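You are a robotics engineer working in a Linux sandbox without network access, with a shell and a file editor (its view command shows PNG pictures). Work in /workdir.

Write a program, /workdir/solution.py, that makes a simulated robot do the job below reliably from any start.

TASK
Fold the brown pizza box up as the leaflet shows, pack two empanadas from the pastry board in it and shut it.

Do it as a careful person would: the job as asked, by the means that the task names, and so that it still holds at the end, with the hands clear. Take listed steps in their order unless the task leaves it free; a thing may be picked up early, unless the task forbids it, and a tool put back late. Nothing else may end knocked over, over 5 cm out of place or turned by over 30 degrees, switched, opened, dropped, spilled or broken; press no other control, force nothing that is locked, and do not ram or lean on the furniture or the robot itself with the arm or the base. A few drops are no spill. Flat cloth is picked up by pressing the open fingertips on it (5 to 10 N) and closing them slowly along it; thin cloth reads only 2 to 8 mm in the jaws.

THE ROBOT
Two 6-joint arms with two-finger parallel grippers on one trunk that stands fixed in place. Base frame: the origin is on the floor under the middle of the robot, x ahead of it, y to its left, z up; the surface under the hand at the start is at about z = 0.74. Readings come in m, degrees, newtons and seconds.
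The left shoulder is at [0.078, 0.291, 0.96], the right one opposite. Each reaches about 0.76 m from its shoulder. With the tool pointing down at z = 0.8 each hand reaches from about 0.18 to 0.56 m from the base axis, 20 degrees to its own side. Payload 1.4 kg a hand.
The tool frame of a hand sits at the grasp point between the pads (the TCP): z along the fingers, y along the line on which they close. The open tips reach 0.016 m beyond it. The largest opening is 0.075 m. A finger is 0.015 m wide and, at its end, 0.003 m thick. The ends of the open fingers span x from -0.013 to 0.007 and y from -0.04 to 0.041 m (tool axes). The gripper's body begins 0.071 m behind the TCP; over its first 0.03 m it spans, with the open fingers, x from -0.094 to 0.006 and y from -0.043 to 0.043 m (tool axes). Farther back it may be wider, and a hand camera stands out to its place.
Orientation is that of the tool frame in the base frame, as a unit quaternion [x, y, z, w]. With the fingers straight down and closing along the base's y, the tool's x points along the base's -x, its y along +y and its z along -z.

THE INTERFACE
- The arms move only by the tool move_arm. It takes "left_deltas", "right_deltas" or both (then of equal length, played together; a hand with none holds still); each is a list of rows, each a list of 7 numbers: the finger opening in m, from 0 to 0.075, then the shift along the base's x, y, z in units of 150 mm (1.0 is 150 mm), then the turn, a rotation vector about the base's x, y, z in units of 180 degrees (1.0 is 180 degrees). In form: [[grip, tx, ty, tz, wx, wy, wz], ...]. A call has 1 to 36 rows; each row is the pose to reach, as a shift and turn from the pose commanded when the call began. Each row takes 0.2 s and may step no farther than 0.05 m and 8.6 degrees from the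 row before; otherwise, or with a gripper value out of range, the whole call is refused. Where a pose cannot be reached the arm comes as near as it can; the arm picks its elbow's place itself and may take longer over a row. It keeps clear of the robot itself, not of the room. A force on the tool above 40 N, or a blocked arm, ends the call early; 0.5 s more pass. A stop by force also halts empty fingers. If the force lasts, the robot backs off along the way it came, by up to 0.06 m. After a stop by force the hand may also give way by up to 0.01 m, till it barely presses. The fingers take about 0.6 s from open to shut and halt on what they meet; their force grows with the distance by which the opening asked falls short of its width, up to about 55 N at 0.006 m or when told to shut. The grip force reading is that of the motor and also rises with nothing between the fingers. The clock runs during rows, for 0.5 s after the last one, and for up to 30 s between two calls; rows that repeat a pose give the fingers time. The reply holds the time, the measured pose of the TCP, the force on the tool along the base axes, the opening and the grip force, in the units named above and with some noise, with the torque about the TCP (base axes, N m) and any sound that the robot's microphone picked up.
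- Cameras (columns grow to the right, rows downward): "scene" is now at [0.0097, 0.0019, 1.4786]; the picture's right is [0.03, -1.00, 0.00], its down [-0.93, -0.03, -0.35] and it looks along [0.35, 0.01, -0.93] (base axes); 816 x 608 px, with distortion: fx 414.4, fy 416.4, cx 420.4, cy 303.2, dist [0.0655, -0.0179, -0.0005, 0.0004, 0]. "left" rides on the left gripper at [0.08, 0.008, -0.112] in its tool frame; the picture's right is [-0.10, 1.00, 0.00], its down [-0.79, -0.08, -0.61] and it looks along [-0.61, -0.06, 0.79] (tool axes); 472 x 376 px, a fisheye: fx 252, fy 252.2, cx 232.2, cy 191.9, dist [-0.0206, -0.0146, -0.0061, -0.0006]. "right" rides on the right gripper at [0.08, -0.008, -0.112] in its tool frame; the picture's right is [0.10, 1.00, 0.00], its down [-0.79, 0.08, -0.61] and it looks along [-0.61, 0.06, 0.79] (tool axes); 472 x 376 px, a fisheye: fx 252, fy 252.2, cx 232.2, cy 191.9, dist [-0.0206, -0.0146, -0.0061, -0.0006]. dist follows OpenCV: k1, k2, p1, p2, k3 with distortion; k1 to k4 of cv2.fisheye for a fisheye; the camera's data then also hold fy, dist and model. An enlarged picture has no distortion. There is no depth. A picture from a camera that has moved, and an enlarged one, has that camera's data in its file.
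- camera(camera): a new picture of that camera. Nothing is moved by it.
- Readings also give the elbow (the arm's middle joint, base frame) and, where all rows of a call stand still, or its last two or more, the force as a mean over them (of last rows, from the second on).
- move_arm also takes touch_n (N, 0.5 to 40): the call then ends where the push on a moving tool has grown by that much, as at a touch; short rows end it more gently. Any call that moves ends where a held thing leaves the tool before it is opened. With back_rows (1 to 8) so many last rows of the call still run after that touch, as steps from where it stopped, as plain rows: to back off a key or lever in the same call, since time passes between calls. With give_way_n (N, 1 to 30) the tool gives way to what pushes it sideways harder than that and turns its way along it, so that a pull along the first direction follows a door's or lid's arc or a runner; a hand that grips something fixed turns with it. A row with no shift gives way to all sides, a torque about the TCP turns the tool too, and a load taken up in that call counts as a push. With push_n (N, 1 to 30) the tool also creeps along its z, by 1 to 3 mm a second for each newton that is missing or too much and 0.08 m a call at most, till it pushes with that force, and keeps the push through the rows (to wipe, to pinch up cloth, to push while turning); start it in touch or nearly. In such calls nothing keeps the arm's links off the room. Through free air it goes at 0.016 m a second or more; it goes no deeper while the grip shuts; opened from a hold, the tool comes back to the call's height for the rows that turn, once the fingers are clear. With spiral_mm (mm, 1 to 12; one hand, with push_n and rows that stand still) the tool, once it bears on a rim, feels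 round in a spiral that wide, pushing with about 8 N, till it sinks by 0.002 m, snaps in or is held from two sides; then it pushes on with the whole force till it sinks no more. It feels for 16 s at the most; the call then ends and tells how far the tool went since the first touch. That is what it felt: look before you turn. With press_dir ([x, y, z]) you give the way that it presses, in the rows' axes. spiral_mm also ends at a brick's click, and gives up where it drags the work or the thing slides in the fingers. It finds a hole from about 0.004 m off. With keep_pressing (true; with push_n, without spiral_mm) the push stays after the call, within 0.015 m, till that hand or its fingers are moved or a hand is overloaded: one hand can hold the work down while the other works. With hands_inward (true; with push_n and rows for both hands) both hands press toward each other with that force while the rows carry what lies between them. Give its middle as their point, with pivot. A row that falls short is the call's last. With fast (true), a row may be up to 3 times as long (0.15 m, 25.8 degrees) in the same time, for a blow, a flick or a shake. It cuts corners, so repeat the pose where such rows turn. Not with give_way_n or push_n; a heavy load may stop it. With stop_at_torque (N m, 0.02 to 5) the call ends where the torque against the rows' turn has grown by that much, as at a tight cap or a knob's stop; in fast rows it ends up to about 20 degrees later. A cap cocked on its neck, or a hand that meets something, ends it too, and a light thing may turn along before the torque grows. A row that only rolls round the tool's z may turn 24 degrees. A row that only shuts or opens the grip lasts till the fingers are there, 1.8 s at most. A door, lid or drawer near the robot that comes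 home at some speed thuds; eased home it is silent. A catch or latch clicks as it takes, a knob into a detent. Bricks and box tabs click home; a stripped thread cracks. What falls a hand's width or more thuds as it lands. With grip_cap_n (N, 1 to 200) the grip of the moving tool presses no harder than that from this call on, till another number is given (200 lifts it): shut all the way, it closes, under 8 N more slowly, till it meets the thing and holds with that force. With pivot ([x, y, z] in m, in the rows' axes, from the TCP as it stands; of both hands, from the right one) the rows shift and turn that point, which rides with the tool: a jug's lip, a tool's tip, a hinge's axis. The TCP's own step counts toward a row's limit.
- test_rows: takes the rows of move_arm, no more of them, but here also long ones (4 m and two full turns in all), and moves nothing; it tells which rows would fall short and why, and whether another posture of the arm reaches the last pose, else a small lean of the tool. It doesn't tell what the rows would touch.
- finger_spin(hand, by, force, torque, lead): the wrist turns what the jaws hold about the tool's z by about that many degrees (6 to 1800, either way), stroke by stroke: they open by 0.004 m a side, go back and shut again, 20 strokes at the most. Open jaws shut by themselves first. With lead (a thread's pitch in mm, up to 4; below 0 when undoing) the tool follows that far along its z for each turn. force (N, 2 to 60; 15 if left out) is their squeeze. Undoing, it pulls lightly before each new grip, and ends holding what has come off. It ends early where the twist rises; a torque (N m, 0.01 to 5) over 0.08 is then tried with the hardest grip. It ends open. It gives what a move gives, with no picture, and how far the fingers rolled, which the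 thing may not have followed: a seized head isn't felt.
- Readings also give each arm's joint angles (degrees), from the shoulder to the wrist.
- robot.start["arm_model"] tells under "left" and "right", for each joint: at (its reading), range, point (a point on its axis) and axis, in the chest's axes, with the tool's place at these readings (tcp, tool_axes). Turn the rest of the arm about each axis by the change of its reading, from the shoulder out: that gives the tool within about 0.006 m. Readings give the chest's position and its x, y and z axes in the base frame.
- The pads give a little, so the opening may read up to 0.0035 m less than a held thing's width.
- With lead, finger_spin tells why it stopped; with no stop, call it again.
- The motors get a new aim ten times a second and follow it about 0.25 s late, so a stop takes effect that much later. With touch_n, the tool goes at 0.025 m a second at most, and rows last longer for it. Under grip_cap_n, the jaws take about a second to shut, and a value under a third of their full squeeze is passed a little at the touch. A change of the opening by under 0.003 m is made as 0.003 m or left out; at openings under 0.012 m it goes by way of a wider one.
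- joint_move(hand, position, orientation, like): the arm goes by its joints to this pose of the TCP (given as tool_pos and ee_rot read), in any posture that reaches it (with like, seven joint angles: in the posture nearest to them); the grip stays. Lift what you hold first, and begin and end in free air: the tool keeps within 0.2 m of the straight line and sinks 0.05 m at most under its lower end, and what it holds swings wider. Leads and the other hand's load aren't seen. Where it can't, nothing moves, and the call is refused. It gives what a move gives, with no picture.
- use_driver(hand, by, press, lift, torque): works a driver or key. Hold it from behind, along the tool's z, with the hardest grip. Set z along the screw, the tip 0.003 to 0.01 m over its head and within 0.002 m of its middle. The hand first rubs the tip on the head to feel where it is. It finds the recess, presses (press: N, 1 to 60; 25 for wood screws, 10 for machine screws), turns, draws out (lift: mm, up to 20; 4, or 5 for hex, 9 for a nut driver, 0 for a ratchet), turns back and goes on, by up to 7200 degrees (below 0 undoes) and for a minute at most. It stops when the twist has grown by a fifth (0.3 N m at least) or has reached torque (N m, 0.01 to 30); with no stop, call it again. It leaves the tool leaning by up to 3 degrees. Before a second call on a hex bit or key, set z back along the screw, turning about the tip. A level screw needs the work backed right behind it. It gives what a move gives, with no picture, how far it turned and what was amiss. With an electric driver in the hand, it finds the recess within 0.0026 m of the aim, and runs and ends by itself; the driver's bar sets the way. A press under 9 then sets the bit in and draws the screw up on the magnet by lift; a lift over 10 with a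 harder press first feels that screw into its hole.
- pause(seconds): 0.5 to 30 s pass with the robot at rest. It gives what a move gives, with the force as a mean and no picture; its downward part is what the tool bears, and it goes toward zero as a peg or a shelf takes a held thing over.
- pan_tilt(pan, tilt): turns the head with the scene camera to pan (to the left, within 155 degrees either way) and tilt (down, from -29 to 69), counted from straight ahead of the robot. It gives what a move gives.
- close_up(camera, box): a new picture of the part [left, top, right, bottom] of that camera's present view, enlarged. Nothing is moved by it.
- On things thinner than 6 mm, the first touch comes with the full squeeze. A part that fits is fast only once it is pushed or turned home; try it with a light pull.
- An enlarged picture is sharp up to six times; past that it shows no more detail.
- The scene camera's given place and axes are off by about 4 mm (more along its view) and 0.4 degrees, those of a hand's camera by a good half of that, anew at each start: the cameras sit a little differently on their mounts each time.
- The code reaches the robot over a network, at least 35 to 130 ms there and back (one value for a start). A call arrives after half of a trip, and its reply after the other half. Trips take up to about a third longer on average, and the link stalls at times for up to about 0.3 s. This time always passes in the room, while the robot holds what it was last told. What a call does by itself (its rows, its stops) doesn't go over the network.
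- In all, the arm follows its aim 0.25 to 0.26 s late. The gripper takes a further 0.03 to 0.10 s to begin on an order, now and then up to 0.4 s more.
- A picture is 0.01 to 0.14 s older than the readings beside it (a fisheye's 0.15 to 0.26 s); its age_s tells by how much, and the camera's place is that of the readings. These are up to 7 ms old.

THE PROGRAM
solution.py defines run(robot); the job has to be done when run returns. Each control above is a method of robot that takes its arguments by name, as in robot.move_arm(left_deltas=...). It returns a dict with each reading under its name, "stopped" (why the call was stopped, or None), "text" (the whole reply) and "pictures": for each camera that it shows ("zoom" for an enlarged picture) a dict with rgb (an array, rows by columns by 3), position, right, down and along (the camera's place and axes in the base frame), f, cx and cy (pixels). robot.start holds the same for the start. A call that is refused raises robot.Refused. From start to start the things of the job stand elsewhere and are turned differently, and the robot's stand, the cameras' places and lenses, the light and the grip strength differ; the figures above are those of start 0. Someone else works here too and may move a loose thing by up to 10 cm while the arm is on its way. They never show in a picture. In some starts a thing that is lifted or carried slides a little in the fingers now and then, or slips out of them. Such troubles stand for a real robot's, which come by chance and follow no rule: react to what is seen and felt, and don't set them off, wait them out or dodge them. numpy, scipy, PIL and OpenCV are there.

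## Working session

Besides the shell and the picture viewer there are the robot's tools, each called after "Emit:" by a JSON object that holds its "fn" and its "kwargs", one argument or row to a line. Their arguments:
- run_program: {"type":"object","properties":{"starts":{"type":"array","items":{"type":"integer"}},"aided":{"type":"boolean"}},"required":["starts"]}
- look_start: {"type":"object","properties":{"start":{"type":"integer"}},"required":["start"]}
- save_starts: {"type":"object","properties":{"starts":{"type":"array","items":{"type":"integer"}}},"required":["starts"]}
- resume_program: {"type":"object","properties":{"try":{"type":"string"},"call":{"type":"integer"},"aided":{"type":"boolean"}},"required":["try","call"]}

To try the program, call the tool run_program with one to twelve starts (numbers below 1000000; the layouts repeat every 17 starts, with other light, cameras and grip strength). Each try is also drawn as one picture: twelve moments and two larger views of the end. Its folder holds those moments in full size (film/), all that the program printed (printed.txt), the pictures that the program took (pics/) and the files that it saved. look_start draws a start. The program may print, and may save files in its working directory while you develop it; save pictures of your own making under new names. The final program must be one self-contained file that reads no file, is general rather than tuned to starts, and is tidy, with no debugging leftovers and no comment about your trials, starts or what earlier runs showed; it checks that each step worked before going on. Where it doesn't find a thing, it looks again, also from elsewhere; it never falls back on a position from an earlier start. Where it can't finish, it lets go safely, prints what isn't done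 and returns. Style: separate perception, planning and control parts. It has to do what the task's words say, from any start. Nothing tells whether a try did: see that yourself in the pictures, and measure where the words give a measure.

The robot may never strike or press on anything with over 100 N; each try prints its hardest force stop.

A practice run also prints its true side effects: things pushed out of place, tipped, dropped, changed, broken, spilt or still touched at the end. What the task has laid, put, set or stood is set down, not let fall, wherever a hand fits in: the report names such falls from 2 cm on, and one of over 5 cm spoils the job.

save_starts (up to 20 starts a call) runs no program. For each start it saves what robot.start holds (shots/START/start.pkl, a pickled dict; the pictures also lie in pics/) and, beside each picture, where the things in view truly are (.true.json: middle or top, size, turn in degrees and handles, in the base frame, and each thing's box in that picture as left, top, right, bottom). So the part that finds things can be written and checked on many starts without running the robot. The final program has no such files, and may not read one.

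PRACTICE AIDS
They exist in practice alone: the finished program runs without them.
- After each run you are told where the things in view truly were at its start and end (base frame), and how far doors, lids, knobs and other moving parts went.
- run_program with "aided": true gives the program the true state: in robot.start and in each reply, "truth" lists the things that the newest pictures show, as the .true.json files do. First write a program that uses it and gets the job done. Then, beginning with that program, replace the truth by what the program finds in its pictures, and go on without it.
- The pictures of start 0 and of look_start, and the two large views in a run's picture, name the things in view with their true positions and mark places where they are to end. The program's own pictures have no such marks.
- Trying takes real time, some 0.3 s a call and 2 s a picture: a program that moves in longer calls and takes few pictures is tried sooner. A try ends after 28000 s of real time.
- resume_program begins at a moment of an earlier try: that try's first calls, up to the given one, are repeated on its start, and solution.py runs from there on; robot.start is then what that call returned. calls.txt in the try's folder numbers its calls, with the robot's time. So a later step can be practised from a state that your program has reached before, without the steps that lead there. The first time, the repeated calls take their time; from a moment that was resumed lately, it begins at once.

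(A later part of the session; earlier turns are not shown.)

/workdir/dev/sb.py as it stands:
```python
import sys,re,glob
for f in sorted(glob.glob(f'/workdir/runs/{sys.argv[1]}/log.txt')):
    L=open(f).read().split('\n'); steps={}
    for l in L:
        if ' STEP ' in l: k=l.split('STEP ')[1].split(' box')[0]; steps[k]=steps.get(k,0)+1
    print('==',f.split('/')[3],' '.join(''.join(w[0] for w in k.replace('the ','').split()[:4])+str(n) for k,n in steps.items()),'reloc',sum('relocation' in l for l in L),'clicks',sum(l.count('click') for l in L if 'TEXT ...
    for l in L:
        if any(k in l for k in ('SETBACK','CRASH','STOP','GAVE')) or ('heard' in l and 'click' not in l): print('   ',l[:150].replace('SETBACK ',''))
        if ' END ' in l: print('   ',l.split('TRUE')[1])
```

```bash
cd /workdir; python3 dev/sb.py '101*' | cut -c1-210 | head -70; grep -c click runs/101_*/log.txt | tr '\n' ' '
```

```text
== 101_start100 rfs2 rns2 fnbe1 fnfe1 ffbe1 fffe1 sfs1 sns1 ffwo3 blfw4 blnw4 blfu4 cbw1 pte5 sl1 reloc 4 clicks 2
    918 1239s STOP stopped in row 6 (right hand): the held thing left the tool; the commanded pose is now the measured one
    920 1241s pack two empanadas the empanada is not well in the fingers
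    947 1275s pack two empanadas the empanada is not well in the fingers
     BW=87 FBE=89 FFE=90 FS=90 FW=93 FL=84 W=89 IW=94 L=95 NBE=90 NFE=90 NS=90 NW=91 WT=85 |408,95,-12
== 101_start102 rfs3 rns2 fnbe1 fnfe1 ffbe1 fffe1 sfs1 sns1 ffwo3 blfw5 blnw3 blfu3 cbw1 pte2 sl1 reloc 6 clicks 2
     BW=88 FBE=89 FFE=90 FS=90 FW=92 FL=85 W=89 IW=92 L=95 NBE=89 NFE=90 NS=90 NW=90 WT=87 |380,77,-7
== 101_start86 rfs2 rns2 fnbe1 fnfe2 ffbe1 fffe1 sns1 ffwo3 blfw4 blnw3 blfu4 cbw1 pte10 reloc 2 clicks 2
    798 1002s pack two empanadas the right hand cannot reach
    805 1015s pack two empanadas the right hand cannot reach
    812 1028s pack two empanadas the right hand cannot reach
    819 1040s pack two empanadas the right hand cannot reach
    826 1053s pack two empanadas the right hand cannot reach
    833 1066s pack two empanadas the right hand cannot reach
    840 1079s pack two empanadas the right hand cannot reach
    847 1091s pack two empanadas the right hand cannot reach
    854 1104s pack two empanadas the right hand cannot reach
    861 1117s pack two empanadas the right hand cannot reach
     BW=34 FBE=89 FFE=90 FS=89 FW=90 FL=40 W=89 IW=96 NBE=88 NFE=90 NS=90 NW=90 WT=83 |405,100,1
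== 101_start88 rfs2 rns5 fnbe1 fnfe1 ffbe1 fffe1 sns1 ffwo3 blfw4 blnw4 blfu2 cbw1 pte3 sl1 reloc 3 clicks 2
    875 1108s STOP stopped in row 5 (right hand): the held thing left the tool; the commanded pose is now the measured one
    875 1108s pack two empanadas the empanada slipped
     BW=87 FBE=89 FFE=90 FS=91 FW=89 FL=84 W=89 IW=93 L=95 NBE=89 NFE=90 NS=90 NW=90 WT=86 |410,72,-1
== 101_start89 rfs3 rns4 fnbe1 fnfe1 ffbe1 fffe1 sfs1 ffwo3 blfw5 blnw3 blfu4 cbw1 pte2 sl1 reloc 5 clicks 2
    275 356s raise the near side right hand would fall short: row 3 (row 3: the arm would meet the robot's body; short by 0.007 m and 1.0 degrees;
    1053 1353s STOP stopped in row 11 (left hand): the force on the tool passed its limit at 40 N (the readings are from after the stop); the commanded po
    1053 1353s shut the lid stopped in row 11 (left hand): the force on the tool passed its limit at 40 N (the readings are from after the stop); 
     BW=87 FBE=89 FFE=90 FS=90 FW=89 FL=84 W=89 IW=96 L=95 NBE=89 NFE=90 NS=90 NW=89 WT=82 |374,58,-8
== 101_start90 rfs3 rns2 fnbe1 fnfe1 ffbe1 fffe1 sfs1 ffwo2 blfw4 blnw3 blfu4 cbw1 pte3 sl1 reloc 4 clicks 2
    151 176s raise the far side the left hand cannot reach
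     BW=87 FBE=89 FFE=90 FS=90 FW=89 FL=87 W=89 IW=96 L=93 NBE=89 NFE=90 NS=90 NW=90 WT=82 |450,79,-9
== 101_start92 rfs2 rns2 fnbe1 fnfe1 ffbe1 fffe1 sfs1 sns1 ffwo3 blfw3 blnw3 blfu4 cbw1 pte2 sl1 reloc 4 clicks 2
     BW=88 FBE=89 FFE=90 FS=90 FW=92 FL=84 W=89 IW=91 L=95 NBE=89 NFE=90 NS=90 NW=90 WT=88 |378,100,-14
== 101_start94 rfs2 rns2 fnbe1 fnfe1 ffbe1 fffe1 ffwo4 blfw5 blnw3 blfu5 cbw1 pte3 sl1 reloc 3 clicks 2
    406 572s fold the front wall over and click its tabs in the fingers missed the edge
    501 685s STOP stopped in row 4 (right hand): the held thing left the tool; the commanded pose is now the measured one
    866 1178s STOP stopped in row 4 (right hand): the held thing left the tool; the commanded pose is now the measured one
    866 1178s pack two empanadas the empanada slipped
     BW=88 FBE=89 FFE=90 FS=90 FW=90 FL=85 W=90 IW=102 L=95 NBE=90 NFE=90 NS=90 NW=91 WT=76 |355,64,-27
== 101_start95 rfs3 rns2 fnbe1 fnfe1 ffbe1 fffe1 sfs1 sns1 ffwo3 blfw4 blnw4 blfu3 cbw1 pte4 sl1 reloc 9 clicks 2
    998 1356s STOP stopped in row 5 (right hand): the held thing left the tool; the commanded pose is now the measured one
    998 1356s pack two empanadas the empanada slipped
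    1031 1389s pack two empanadas the empanada slipped
     BW=89 FBE=92 FFE=90 FS=90 FW=91 FL=86 W=89 IW=92 L=94 NBE=90 NFE=90 NS=89 NW=90 WT=87 |377,82,-12
== 101_start97 rfs3 rns2 fnbe1 fnfe1 ffbe1 fffe1 sfs1 sns1 ffwo3 blfw5 blnw3 blfu3 cbw1 pte2 sl1 reloc 2 clicks 2
     BW=87 FBE=89 FFE=90 FS=90 FW=92 FL=87 W=89 IW=95 L=92 NBE=89 NFE=90 NS=90 NW=90 WT=84 |401,85,3
== 101_start98 rfs2 rns2 fnbe1 fnfe1 ffbe1 fffe1 ffwo6 blfw4 blnw3 blfu3 cbw1 pte2 sl1 reloc 4 clicks 2
    474 636s fold the front wall over and click its tabs in the fingers slipped off the wall
     BW=87 FBE=89 FFE=90 FS=90 FW=90 FL=84 W=89 IW=97 L=95 NBE=89 NFE=90 NS=90 NW=90 WT=82 |401,79,-10
== 101_start99 rfs2 rns2 fnbe1 fnfe1 ffbe1 fffe4 reloc 1 clicks 0
    350 465s fold the far front ear in no place for the box
    354 465s fold the far front ear in no place for the box
    358 465s fold the far front ear in no place for the box
    362 465s fold the far front ear in no place for the box
     FBE=89 FFE=-14 FS=78 NBE=87 NFE=90 NS=81 |463,151,11
runs/101_start100/log.txt:4 runs/101_start102/log.txt:4 runs/101_start86/log.txt:4 runs/101_start88/log.txt:4 runs/101_start89/log.txt:4 runs/101_start90/log.txt:3 runs/101_start92/log.txt:4 runs/101_start94/log.txt:6 runs/101_start95/log.txt:4 runs/101_start97/log.txt:4 runs/101_start98/log.txt:8 runs/101_start99/log.txt:0 
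```

```bash
cd /workdir && sed -n '/STEP pack/,$p' runs/101_start86/log.txt | cut -c1-170 | head -16; echo; grep -v "^[0-9]* [0-9]*s    " runs/101_start99/log.txt | grep -v "sighting\|GLANCE" | cut -c1-190 | tail -32 | head -24; grep "edges\|reloc" runs/101_start99/log.txt
```

```text
795 996s STEP pack two empanadas box [403.6  98.5  -0. ] BW=30 FBE=88 FFE=88 FS=90 FW=93 FL=51 W=90 IW=102 NBE=88 NFE=88 NS=90 NW=92 WT=96 TRUE BW=34 FBE=89 FFE=90 FS=89 
795 996s strokes (Fetch(right, 300, [ 12.  -20.8]),)
798 1002s empanadas [(([ 447. , -187.5]), (754.0), 132)] TRUE [(([ 447., -182.,  769.]), 130), (([ 511., -114.,  769.]), 142)]
798 1002s SETBACK pack two empanadas the right hand cannot reach
801 1008s LOOK [403.6  99.   -0. ]  err[-1.4 -1.  -1. ]
802 1008s empanadas [(([ 508.5, -112.5]), (754.0), 132), (([ 445., -181.]), (754.0), 120)] TRUE [(([ 447., -182.,  769.]), 130), (([ 511., -114.,  769.]), 142)]
802 1008s STEP pack two empanadas box [403.6  99.   -0. ] BW=30 FBE=88 FFE=88 FS=90 FW=93 FL=51 W=90 IW=102 NBE=88 NFE=88 NS=90 NW=92 WT=96 TRUE BW=34 FBE=89 FFE=90 FS=89
802 1008s strokes (Fetch(right, 300, [ 12.  -20.8]),)
805 1015s empanadas [(([ 447.5, -188.5]), (754.0), 132)] TRUE [(([ 447., -182.,  769.]), 130), (([ 511., -114.,  769.]), 142)]
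805 1015s SETBACK pack two empanadas the right hand cannot reach
808 1021s LOOK [403.6  99.2  -0. ]  err[-1.4 -0.8 -1. ]
809 1021s empanadas [(([ 508.5, -112.5]), (754.0), 132), (([ 445., -181.]), (754.0), 120)] TRUE [(([ 447., -182.,  769.]), 130), (([ 511., -114.,  769.]), 142)]
809 1021s STEP pack two empanadas box [403.6  99.2  -0. ] BW=30 FBE=88 FFE=88 FS=90 FW=93 FL=51 W=90 IW=102 NBE=88 NFE=88 NS=90 NW=92 WT=96 TRUE BW=34 FBE=89 FFE=90 FS=89
809 1021s strokes (Fetch(right, 300, [ 12.  -20.8]),)
812 1028s empanadas [(([ 447. , -187.5]), (754.0), 132)] TRUE [(([ 447., -182.,  769.]), 130), (([ 511., -114.,  769.]), 142)]
812 1028s SETBACK pack two empanadas the right hand cannot reach

321 424s STEP fold the far back ear in box [463.7 152.7  11.3] FBE=-8 FFE=-13 FS=88 NBE=90 NFE=92 NS=80 TRUE FBE=-9 FFE=-14 FS=86 NBE=87 NFE=90 NS=81 |463,151,11
321 424s strokes (EarFold(left, 270, [ 0. 12.]), Hold(right, 230, [-20. -25.]))
348 465s LOOK [463.7 152.9  11.3] FBE:90/89 FS:80/? err[0.7 1.9 0.3]
348 465s STEP fold the far front ear in box [463.7 152.9  11.3] FBE=90 FFE=-13 FS=80 NBE=90 NFE=92 NS=80 TRUE FBE=89 FFE=-14 FS=78 NBE=87 NFE=90 NS=81 |463,151,11
349 465s LOOK [463.7 152.7  11.3]  err[0.7 1.7 0.3]
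350 465s empanadas [(([ 520. , -122.5]), (754.0), 98), (([ 427.5, -137.5]), (754.0), 90)] TRUE [(([ 427., -139.,  769.]), 91), (([ 519., -126.,  769.]), 103)]
350 465s SETBACK fold the far front ear in no place for the box
350 465s cpu 37.5
351 465s LOOK [463.7 152.7  11.3] FFE:-13/? FS:80/? err[0.7 1.7 0.3]
352 465s empanadas [(([ 520. , -122.5]), (754.0), 98), (([ 427.5, -137.5]), (754.0), 90)] TRUE [(([ 427., -139.,  769.]), 91), (([ 519., -126.,  769.]), 103)]
352 465s STEP fold the far front ear in box [463.7 152.7  11.3] FBE=90 FFE=-13 FS=80 NBE=90 NFE=92 NS=80 TRUE FBE=89 FFE=-14 FS=78 NBE=87 NFE=90 NS=81 |463,151,11
353 465s LOOK [463.7 152.7  11.3]  err[0.7 1.7 0.3]
354 465s empanadas [(([ 520. , -122.5]), (754.0), 98), (([ 427.5, -137.5]), (754.0), 90)] TRUE [(([ 427., -139.,  769.]), 91), (([ 519., -126.,  769.]), 103)]
354 465s SETBACK fold the far front ear in no place for the box
354 465s cpu 36.1
355 465s LOOK [463.7 152.7  11.3] FFE:-14/? FS:80/? err[0.7 1.7 0.3]
356 465s empanadas [(([ 520. , -122.5]), (754.0), 98), (([ 427.5, -139.5]), (754.0), 94)] TRUE [(([ 427., -139.,  769.]), 91), (([ 519., -126.,  769.]), 103)]
356 465s STEP fold the far front ear in box [463.7 152.7  11.3] FBE=90 FFE=-14 FS=80 NBE=90 NFE=92 NS=80 TRUE FBE=89 FFE=-14 FS=78 NBE=87 NFE=90 NS=81 |463,151,11
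357 465s LOOK [463.4 152.9  11.3]  err[0.4 1.9 0.3]
358 465s empanadas [(([ 520. , -122.5]), (754.0), 98), (([ 427.5, -139.5]), (754.0), 94)] TRUE [(([ 427., -139.,  769.]), 91), (([ 519., -126.,  769.]), 103)]
358 465s SETBACK fold the far front ear in no place for the box
358 465s cpu 38.3
359 465s LOOK [463.4 152.9  11.3] FFE:-14/? FS:80/? err[0.4 1.9 0.3]
360 465s empanadas [(([ 520. , -122.5]), (754.0), 98), (([ 427.5, -139.5]), (754.0), 94)] TRUE [(([ 427., -139.,  769.]), 91), (([ 519., -126.,  769.]), 103)]
5 3s edges ((320.0), (520.054755153858))
7 3s relocation (Drag(left, 90, [ 0. 15.]), Drag(right, 270, [  0. -15.])) [460. 150.  15.] spare 1 serves 5 of 21
```

```bash
cd /workdir; wc -l src/*; cat src/g_job.py
```

```text
   204 src/a_base.py
   463 src/b_perception.py
   150 src/c_kinematics.py
   302 src/d_control.py
   136 src/d_eyes.py
   821 src/e_strokes.py
   189 src/f_planning.py
   518 src/g_job.py
  2783 total


# ---------------------------------------------------------------------------------------
# The job
# ---------------------------------------------------------------------------------------

class Step:
    """A part of the job: when it is done, which strokes may do it, and what they should leave.

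    `teams` gives alternatives; each is a list of strokes for the working hand, and maybe one for the other.
    """

    tries, needed = 4, True
    result = {}         # the creases as the step should leave them
    watch = {}          # the creases to measure after each attempt, with their least and most angle
    stages = ({},)      # the states in which it calls for different strokes
    headroom = 80       # how high a hand has to rise to be clear of the box

    def __init__(self):
        self.upset = None       # what broke the last attempt off
        self.chosen = ()        # its strokes
        self.carried = []       # the kinds of stroke that were carried through since the last setback
        self.failed = []        # the stances of attempts that came to nothing

    @property
    def outcomes(self):
        return [Outcome({}, self.watch), Outcome(self.result, self.watch)]

    def weigh(self, strokes):
        for stroke in strokes:
            stroke.cost += self.failed.count(stroke.stance)
        return strokes

    def choose(self, job):
        return job.planner.choose([list(map(self.weigh, team)) for team in self.teams(job.box)])

    def perform(self, job, stroke, holder=None):
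        if holder:
            job.bring(holder)
            holder.run(job.bot)
        job.bring(stroke)
        stroke.run(job.bot)
        self.review(job, stroke)

    def review(self, job, stroke):
        job.park(stroke.hand, box=job.box.folded(self.result))
        job.look(self.outcomes)

    def progress(self, box):
        return sum(box.angles[name] for name in self.watch)


def pinches(kind, box, panel, asides=(0,)):
    along_u = PANELS[panel].outward[0] == 0
    cameras = {"left": (180,) if along_u else (90, 270), "right": (180,) if along_u else (270, 90)}
    usual = "right" if panel == "inner wall" else "left"
    return [([kind(hand, box, camera, lean, cost + i / 4 + (hand != usual) / 2, panel=panel, aside=aside)
              for hand in HANDS for i, aside in enumerate(asides)
              for camera, lean, cost in level_stances(cameras[hand], (0, 10, -8, 20))],)]


class RaiseSide(Step):
    tries = 10

    def __init__(self, side):
        super().__init__()
        self.what, self.sign, self.panel = f"raise the {side} side", SIDES[side], side + " side"
        ears = [f"{side} {end} ear" for end in ("front", "back")]
        self.result = {self.panel: 86, **dict.fromkeys(ears, -20)}
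        self.watch = {self.panel: (0, 95), **dict.fromkeys(ears, (-50, 0))}
        self.stages = ({self.panel: 0}, {self.panel: 12})

    def done(self, job):
        return job.box.angles[self.panel] >= (84 if self.carried.count(Sweep) < 2 else 79)

    def teams(self, box):
        if box.angles[self.panel] < (20 if self.upset else 5) and self.carried.count(FirstLift) < 2:
            return pinches(FirstLift, box, self.panel, (0, 20, -20))
        teams = []
        for hand, way, cameras in (("left", 1, (90, 270, 135, 225, 180)), ("right", -1, (270, 90, 225, 135, 180))):
            sweeps = [Sweep(hand, box, camera, lean, cost + i / 2 + (way < 0) / 2, panel=self.panel, aside=way * aside)
                      for i, aside in enumerate((10, 40))
                      for camera, lean, cost in stances(cameras if self.sign > 0 else cameras[:2],
                                                        (0, 6 * self.sign), (0, 15 * way, 30 * way))]
            spots = [(-u * self.sign, -way * v) for v in (15, 40) for u in (0, 20, 35)]
            teams.append((sweeps, holders(other(hand), box, spots, 22)))
        return teams


class FoldEar(Step):
    def __init__(self, side, end):
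        super().__init__()
        self.what, self.side, self.end = f"fold the {side} {end} ear in", side, end
        self.ear = f"{side} {end} ear"
        self.result, self.watch = {self.ear: 87}, {self.ear: (-50, 100), side + " side": (55, 95)}

    def done(self, job):
        return job.box.angles[self.ear] >= 72

    def teams(self, box):
        way, teams = 1 if self.end == "back" else -1, []
        bearings = ((180 + 90 * way, 0), (180 + 70 * way, 0), (180 + 55 * way, 0), (180, 55), (180 - 20 * way, 50))
        for hand, outward in (("left", 1), ("right", -1)):
            folds = [EarFold(hand, box, camera, lean, cost + i / 4 + (outward != way), side=self.side, end=self.end,
                             swivel=swivel) for i, (bearing, swivel) in enumerate(bearings)
                     for camera, lean, cost in stances((bearing,), (0, -9, 6), np.array([0, 12, 22, -8]) * outward)]
            spots = [(0, -95 * way)] if outward == way else [(-u * SIDES[self.side], 100 * way) for u in (45, 62)]
            teams.append((folds, holders(other(hand), box, spots, 20)))
        return teams


class StraightenSide(Step):
    tries, needed = 2, False

    def __init__(self, side):
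        super().__init__()
        self.what, self.sign, self.panel = f"straighten the {side} side", SIDES[side], side + " side"
        self.result, self.watch, self.stages = {self.panel: 86}, {self.panel: (55, 95)}, ({self.panel: 72},)

    def done(self, job):
        return job.box.angles[self.panel] >= 82

    def teams(self, box):
        return [([Straighten(hand, box, *stance, panel=self.panel, aside=35 * way)
                  for stance in stances(cameras, (14 * self.sign, 5 * self.sign), (0, 15 * way, 30 * way))],
                 holders(other(hand), box, [(0, -95 * way)], 20))
                for hand, way, cameras in (("right", -1, (270, 125, 235, 180)), ("left", 1, (90, 235, 125, 180)))]


class CloseFront(Step):
    what, tries, headroom = "fold the front wall over and click its tabs in", 10, 110
    result = {"front wall": 89.5, "wall top": 87, "inner wall": 92.5, "near side": 89.5, "far side": 89.5,
              **{f"{side} {end} ear": 88 for side in SIDES for end in ("front", "back")}}
    watch = {"front wall": (0, 95), "wall top": (0, 100), "inner wall": (0, 115)}
    stages = ({}, {"inner wall": 10})

    def done(self, job):
        return job.bot.clicks > 0 and job.box.angles["front wall"] > 80 and self.progress(job.box) > 245

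    def choose(self, job):
        """How far a wall that stands up is curled shows only from behind it."""
        wall = job.box.angles["front wall"]
        if self.progress(job.box) > 40 and wall < 80:
            job.park()
            if job.peer("left", 90, (0, 20, 90), (0, 10)):
                job.box = job.glance("left", {**self.watch, "front wall": (max(wall - 8, 0), wall + 8)})
        return super().choose(job)

    def teams(self, box):
        if self.progress(box) < (15 if self.upset else 4.5) and self.carried.count(FirstLift) < 2:
            return pinches(FirstLift, box, "inner wall", (0, -15))
        rolls = [FrontWall("right", box, *stance) for stance in level_stances((180,), (12, 0, 25))]
        return [(rolls, holders("left", box, [(0, 50), (0, 35), (0, 95)], 22))]


class BendFlap(Step):
    """The flap is left springy: pressing on the front wall from inside, it is what keeps the lid shut."""

    tries = 12

    def __init__(self, panel, enough):
        super().__init__()
        self.what, self.panel, self.enough = f"bend the lid's {panel} up", panel, enough
        self.result, self.watch = {panel: enough + 6}, {panel: (0, 100)}
        self.stages = ({panel: 0}, {panel: 25})

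    def done(self, job):
        return job.box.angles[self.panel] >= self.enough

    def teams(self, box):
        kind = FirstLift if box.angles[self.panel] < 13 else Curl
        return pinches(kind, box, self.panel, (0, -15) if self.panel == "flap" else (10, 20))

    def review(self, job, stroke):
        """Seen from the head, the far wing looks flatter than it is."""
        super().review(job, stroke)
        if self.panel == "far wing" and job.box.angles[self.panel] < 25:
            job.box = job.box.folded({self.panel: 1.25 * job.box.angles[self.panel]})


class CreaseBackWall(Step):
    what, headroom = "crease the back wall", 190
    result, watch = {"back wall": 31}, {"back wall": (0, 70), "lid": (0, 50)}

    def done(self, job):
        return job.box.angles["back wall"] >= 20

    def teams(self, box):
        lifts = [RaiseLid("left", box, camera, lean, cost + (side == "far"), side=side) for side, sign in SIDES.items()
                 for camera, lean, cost in stances((90,), (-1.5 * sign,), (0, 7))]
        holds = [Hold("right", box, *stance, spot=spot, force=15) for spot in ((0, -18), (18, -15))
                 for stance in stances((180, 215), (0, -15), (-25, -35))]
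        return [(lifts, holds)]


class Pack(Step):
    """The first empanada goes to the box's far half, and the second one beside it."""

    what, tries = "pack two empanadas", 10
    GRASPS = tuple(itertools.product((24, 14, 32, 4), (0, -6, 6)))
    loose, inside = (), ()      # the empanadas that are still to be moved, and those in the box with their u

    def done(self, job):
        return sum(bool(np.all(np.abs(job.box.local([*e.middle, 0])[:2]) < (58, 30))) for e in job.empanadas) >= 2

    def teams(self, box, grasps=((24, 0), (32, 0))):
        def places(empanada):
            u = -32 if any(u > 0 for e, u in self.inside if e is not empanada) else 32
            return [Place("right", box, camera, grasp, i / 2 + abs(grasp[0] - 24) / 15 + abs(grasp[1]) / 5, spot=(u, 5))
                    for i, camera in enumerate((270, 90)) for grasp in grasps]

        fetches = [Fetch("right", box, camera, place.grasp, empanada=e, place=place,
                         cost=place.cost + 7 * i + abs(wrap(box.yaw + place.camera - camera)) / 150)
                   for i, e in enumerate(self.loose) for camera in (e.yaw + 180, e.yaw) for place in places(e)]
        return [(fetches or places(None),)]

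    def choose(self, job):
        """An empanada that lies in the box but in the way of a second one is put right first."""
        box = job.box
        if len(job.empanadas) < 2:
            job.search_empanadas()
        self.inside = [(e, box.local([*e.middle, 0])[0]) for e in job.empanadas if box.holds(e.middle)]
        settled = [e for e, u in self.inside if 18 < abs(u) < 58 and abs(box.local([*e.middle, 0])[1]) < 30
                   and abs(wrap(2 * (e.yaw - box.yaw - 90))) < 40]
        shoulder = job.bot.arms["right"].chain.base[:2]
        self.loose = sorted((e for e in job.empanadas if e not in settled),
                            key=lambda e: (not box.holds(e.middle), norm(e.middle - shoulder)))
        if not self.loose:
            raise Setback("no empanada is seen")
        return (job.planner.choose([list(map(self.weigh, team)) for team in self.teams(box, self.GRASPS)])
                or job.planner.choose([(self.weigh(self.rakes(job, self.loose[0], shoulder)),)]))

    @staticmethod
    def rakes(job, empanada, shoulder):
        toward, table = shoulder - empanada.middle, job.planner.surroundings
        ways = [way for way in (70, 50, 30) if norm(toward) > 430 + way
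                and (way == 30 or table.on_board(empanada.middle + (way + 30) * toward / norm(toward)))]
        return [Rake("right", job.box, np.degrees(atan2(toward[1], toward[0])), (lean, 0), i + lean / 10,
                     empanada=empanada, way=way) for i, way in enumerate(ways) for lean in (18, 26, 33, 39, 45)]

    def perform(self, job, fetch):
        job.travel("right", fetch.hover())
        fetch.aim_at(job.eyes.empanada_under("right", fetch.empanada))
        try:
            fetch.run(job.bot)
            if fetch.place:
                fetch.place.box = job.glance("right", loaded=True)
                fetch.place.run(job.bot)
        except Setback:
            if fetch.holds(job.bot):
                fetch.put_back(job.bot)
            raise
        job.park("right")
        job.look(whole=True)


class ShutLid(Step):
    what, tries, headroom = "shut the lid", 6, 210
    result, watch = {"back wall": 89, "lid": 91, "flap": 87}, {"back wall": (15, 93), "lid": (0, 95)}
    outcomes = [Outcome({"flap": 50}, watch), Outcome(result, {"back wall": (85, 93), "lid": (88, 95)}, credit=1000)]

    def done(self, job):
        return job.box.angles["back wall"] > 82 and job.box.swing > 176

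    def teams(self, box):
        return [([LidPush("left", box, *stance) for stance in stances((180, 150, 210), (0, -12, 12), (32, 24, 40))],
                 [Tuck("right", box, *stance) for stance in stances((180,), (0, -12, -24), (-15, -21))])]

    def choose(self, job):
        if isinstance(self.upset, WingCaught):
            for side, sign in SIDES.items():
                self.bend_in(job, side, sign)
        return super().choose(job)

    def bend_in(self, job, side, sign):
        nips = [SetWing("left", job.box, *stance, side=side) for stance in stances((90,), (-8 * sign,), (0, -10, 10))]
        for nip in job.planner.choose([(nips,)]) or ():
            job.bring(nip)
            nip.run(job.bot)
            job.park(height=self.headroom)
            job.look(self.outcomes)

    def perform(self, job, push, tuck):
        job.bring(tuck)
        tuck.run(job.bot)
        job.bring(push)
        push.run(job.bot, tuck)
        self.review(job, tuck)


def make_steps():
    return [RaiseSide("far"), RaiseSide("near"),
            *(FoldEar(side, end) for side in ("near", "far") for end in ("back", "front")),
            StraightenSide("far"), StraightenSide("near"), CloseFront(),
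            BendFlap("far wing", 84), BendFlap("near wing", 84), BendFlap("flap", 44),
            CreaseBackWall(), Pack(), ShutLid()]


class Job:
    TABLE = 740.0
    GAZES = ((15, 62), (40, 55), (-20, 55), (10, 45))       # pan and tilt
    VIEWS = ((90, (-60, 90, 72), (0, 0)), (90, (110, 40, 72), (0, 10)), (130, (20, -60, 72), (0, 25)),
             (180, (-30, -90, 72), (-10, 0)), (170, (0, 20, 90), (-25, 0)), (180, (-20, 150, 120), (5, 20)),
             (245, (60, 110, 72), (0, 0)))                  # the left hand's bearing, place and lean

    def __init__(self, robot):
        self.bot = Bot(robot)
        self.eyes, self.planner = Eyes(self.bot), Planner(self.bot.arms)
        self.box, self.empanadas = Box((400, 100, self.TABLE), 0), []
        self.sightings = {hand: ([], []) for hand in HANDS}
        self.steps = make_steps()

    def prepare(self):
        self.persist("find the box", self.survey)
        for _ in range(4):
            if self.persist("move the box within reach", self.relocate):
                break
        for hand in HANDS:
            self.persist("calibrate an arm", lambda: self.calibrate(hand))

    def work(self):
        while self.steps:
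            self.achieve(self.steps[0])
            self.steps.pop(0)

    def persist(self, what, action, tries=4):
        for _ in range(tries):
            try:
                return action()
            except Setback as setback:
                note("SETBACK", what, setback)
                self.recover(Step())
        raise GiveUp(f"could not {what}")

    def achieve(self, step):
        for _ in range(step.tries):
            if step.done(self):
                break
            note_step(self, step)
            before = step.progress(self.box)
            try:
                step.perform(self, *self.strokes_for(step))
                step.upset, step.carried = None, [*step.carried, type(step.chosen[0])]
            except Setback as setback:
                note("SETBACK", step.what, setback)
                step.upset, step.carried = setback, []
                self.recover(step)
            if step.upset or (step.watch and step.progress(self.box) < before + 3):
                step.failed += [stroke.stance for stroke in step.chosen]
        if step.needed and not step.done(self):
            raise GiveUp(f"could not {step.what}")
        self.box = self.box.folded({name: angle for name, angle in step.result.items() if name not in step.watch})

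    def strokes_for(self, step):
        for _ in range(3):
            step.chosen = step.choose(self) or ()
            if step.chosen:
                note("strokes", step.chosen)
                self.park(other(step.chosen[-1].hand), only=True)
                return step.chosen
            self.park()
            self.look(whole=True)
            self.relocate()
        raise Setback("the hands cannot reach")

    # Seeing

    def survey(self):
        self.park()
        for pan, tilt in self.GAZES:
            self.bot.call("pan_tilt", pan=pan, tilt=tilt)
            box = self.eyes.find_blank(self.TABLE)
            if box:
                self.box = box
                return self.look(whole=True)
        raise Setback("the blank is not seen")

    def look(self, outcomes=(Outcome({}, {}),), whole=False):
        self.box = self.eyes.box_from_above(self.box, outcomes)
        note_look(self, "look", self.box, outcomes[0].ranges)
        if whole:
            self.empanadas, self.planner.surroundings = self.eyes.table(self.box)

    def glance(self, hand, watch=None, loaded=False):
        box = self.eyes.box_from_hand(hand, self.box, watch, loaded)
        note_look(self, "glance " + hand, box, watch)
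        return box

    def peer(self, hand, bearing, place, lean):
        """Holds the hand's camera about so over the box, if it can; for the right hand all is mirrored."""
        way, (u, v, z), swings = 1 if hand == "left" else -1, place, np.array([0, -15, 15])
        cameras = [180 + way * (bearing + more - 180) for more in (0, 20, -20)]
        views = [Peer(hand, self.box, camera, leans, cost + i / 2, place=(u + more, way * v, z))
                 for i, more in enumerate((0, -50, 50))
                 for camera, leans, cost in stances(cameras, lean[0] + swings, way * (lean[1] - swings))]
        chosen = self.planner.choose([(views,)], spare=1)
        with suppress(NoWay):
            if chosen:
                self.travel(hand, chosen[0].hover())
                self.bot.settle(hand, 1)
                return True
        return False

    def search_empanadas(self):
        """Looks over the table with each hand's camera for what the head's camera does not show."""
        for hand, y in (("right", -200), ("right", -20), ("left", 150)):
            if len(self.empanadas) < 2:
                self.park(other(hand), only=True)
                self.travel(hand, Aim(np.array([400, y, 1010.0]), DOWN))
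                self.empanadas += [e for e in self.eyes.empanadas(self.eyes.hand(hand), self.box, self.planner.surroundings)
                                   if all(norm(e.middle - known.middle) > 40 for known in self.empanadas)]

    def calibrate(self, hand):
        """Finds where the hand really is from its camera's views of the flat blank, and from a touch."""
        arm, (sightings, touches) = self.bot.arms[hand], self.sightings[hand]
        way = 1 if hand == "left" else -1
        fresh = [sighting for view in self.VIEWS if self.peer(hand, *view) for sighting in self.eyes.sight_hand(hand, self.box)]
        self.park(hand)
        before = self.box
        self.look()
        if norm(self.box.place - before.place) > 3:
            raise Setback("the blank has moved")
        sightings += fresh
        if len(sightings) < 4 or not arm.calibrate(sightings, touches):
            raise Setback("too few views of the blank agree")
        for spots in ([(-60, 60 * way), (0, 60 * way)], [(90, 0), (50, 20 * way)]):
            chosen = self.planner.choose([(holders(hand, self.box, spots, 6),)])
            if chosen:
                self.bring(chosen[0])
                chosen[0].run(self.bot)
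                touches.append((arm.joints - arm.offsets, self.TABLE + CARD - 0.3))
                arm.calibrate(sightings, touches)
                self.lift(hand, Step.headroom)
        self.park(hand)

    # Moving

    def travel(self, hand, aim, box=None):
        self.bot.play({hand: self.planner.route(hand, aim, box or self.box)}, NO_CAP)

    def bring(self, stroke):
        """Takes the hand to the stroke's start, and sets the stroke by what the hand's camera sees there."""
        self.travel(stroke.hand, stroke.hover())
        self.bot.pin_down(stroke.hand)
        stroke.box = self.glance(stroke.hand)

    def lift(self, hand, height):
        """Lets go, takes the load off the hand and raises it straight up, as far as it can go of that way."""
        arm = self.bot.arms[hand]
        aim, up = arm.aim, arm.headroom(self.TABLE + height - arm.shape.hand[:, 2].min())
        opening = np.clip(arm.opening + 10, 36, WIDEST) if aim.opening == SHUT else aim.opening
        if up > 12 or aim.wrench.any() or aim.opening == SHUT:
            outward = Y if hand == "left" else -Y
            for aside in (0 * Y, 30 * outward, 30 * X, 70 * outward, 50 * (outward - X)):
                with suppress(NoWay):
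                    self.bot.move({hand: [Aim(aim.tcp + aside / 5, aim.axes, opening, rows=3),
                                          Aim(aim.tcp + aside + up * Z, aim.axes, opening)]}, speed=120)
                    return
            raise NoWay(f"the {hand} hand cannot rise")

    def park(self, first="left", only=False, height=Step.headroom, box=None):
        hands = (first,) if only else (first, other(first))
        for hand in hands:
            place = np.array(self.planner.PARK[hand], float)
            if norm(self.bot.arms[hand].aim.tcp - place) > 40:
                self.lift(hand, height)
                self.travel(hand, Aim(place, DOWN), box)
        for hand in hands:
            self.bot.pin_down(hand)

    def relocate(self):
        """Moves the box to where the coming steps can be done; False if it ends well off that place."""
        needs, angles = [], {}
        for step in self.steps:
            needs += [(step.teams, {**angles, **stage}) for stage in (step.stages if needs else ({}, *step.stages[1:]))]
            angles = {**angles, **step.result}
        strokes = self.planner.relocation(self.box, needs)
        if not strokes:
            raise Setback("no place for the box")
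        start, goal = self.box, strokes[0].way[-1]
        if len(strokes) == 1:
            self.bring(strokes[0])
        else:
            for drag in strokes:
                self.travel(drag.hand, drag.hover())
            self.look()
            if start.way_to(self.box) > 20:
                raise Setback("the box has moved")
        strokes[0].run(self.bot, *strokes[1:])
        self.box = goal
        self.park()
        self.look(whole=True)
        return self.box.way_to(goal) < 20

    def recover(self, step):
        """Gets the hands clear after a setback, and looks what has become of things."""
        working = step.chosen[0].hand if step.chosen else "left"
        for height, first in itertools.product((step.headroom, Step.headroom), (working, other(working))):
            with suppress(Setback):
                self.park(first, height=height)
                return self.look(step.outcomes, whole=True) if self.eyes.table_edges else None
            note("SETBACK in recovery", _S.get("last"))
        raise GiveUp("could not get the hands clear and see the box again")

    def let_go(self):
        for hand in HANDS:
            with suppress(Setback):
                self.lift(hand, Step.headroom)


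def run(robot):
    job = Job(robot)
    try:
        job.prepare()
        job.work()
    except GiveUp as reason:
        job.let_go()
        print(f"Gave up: {reason}. Not done: {'; '.join(step.what for step in job.steps)}.")
```

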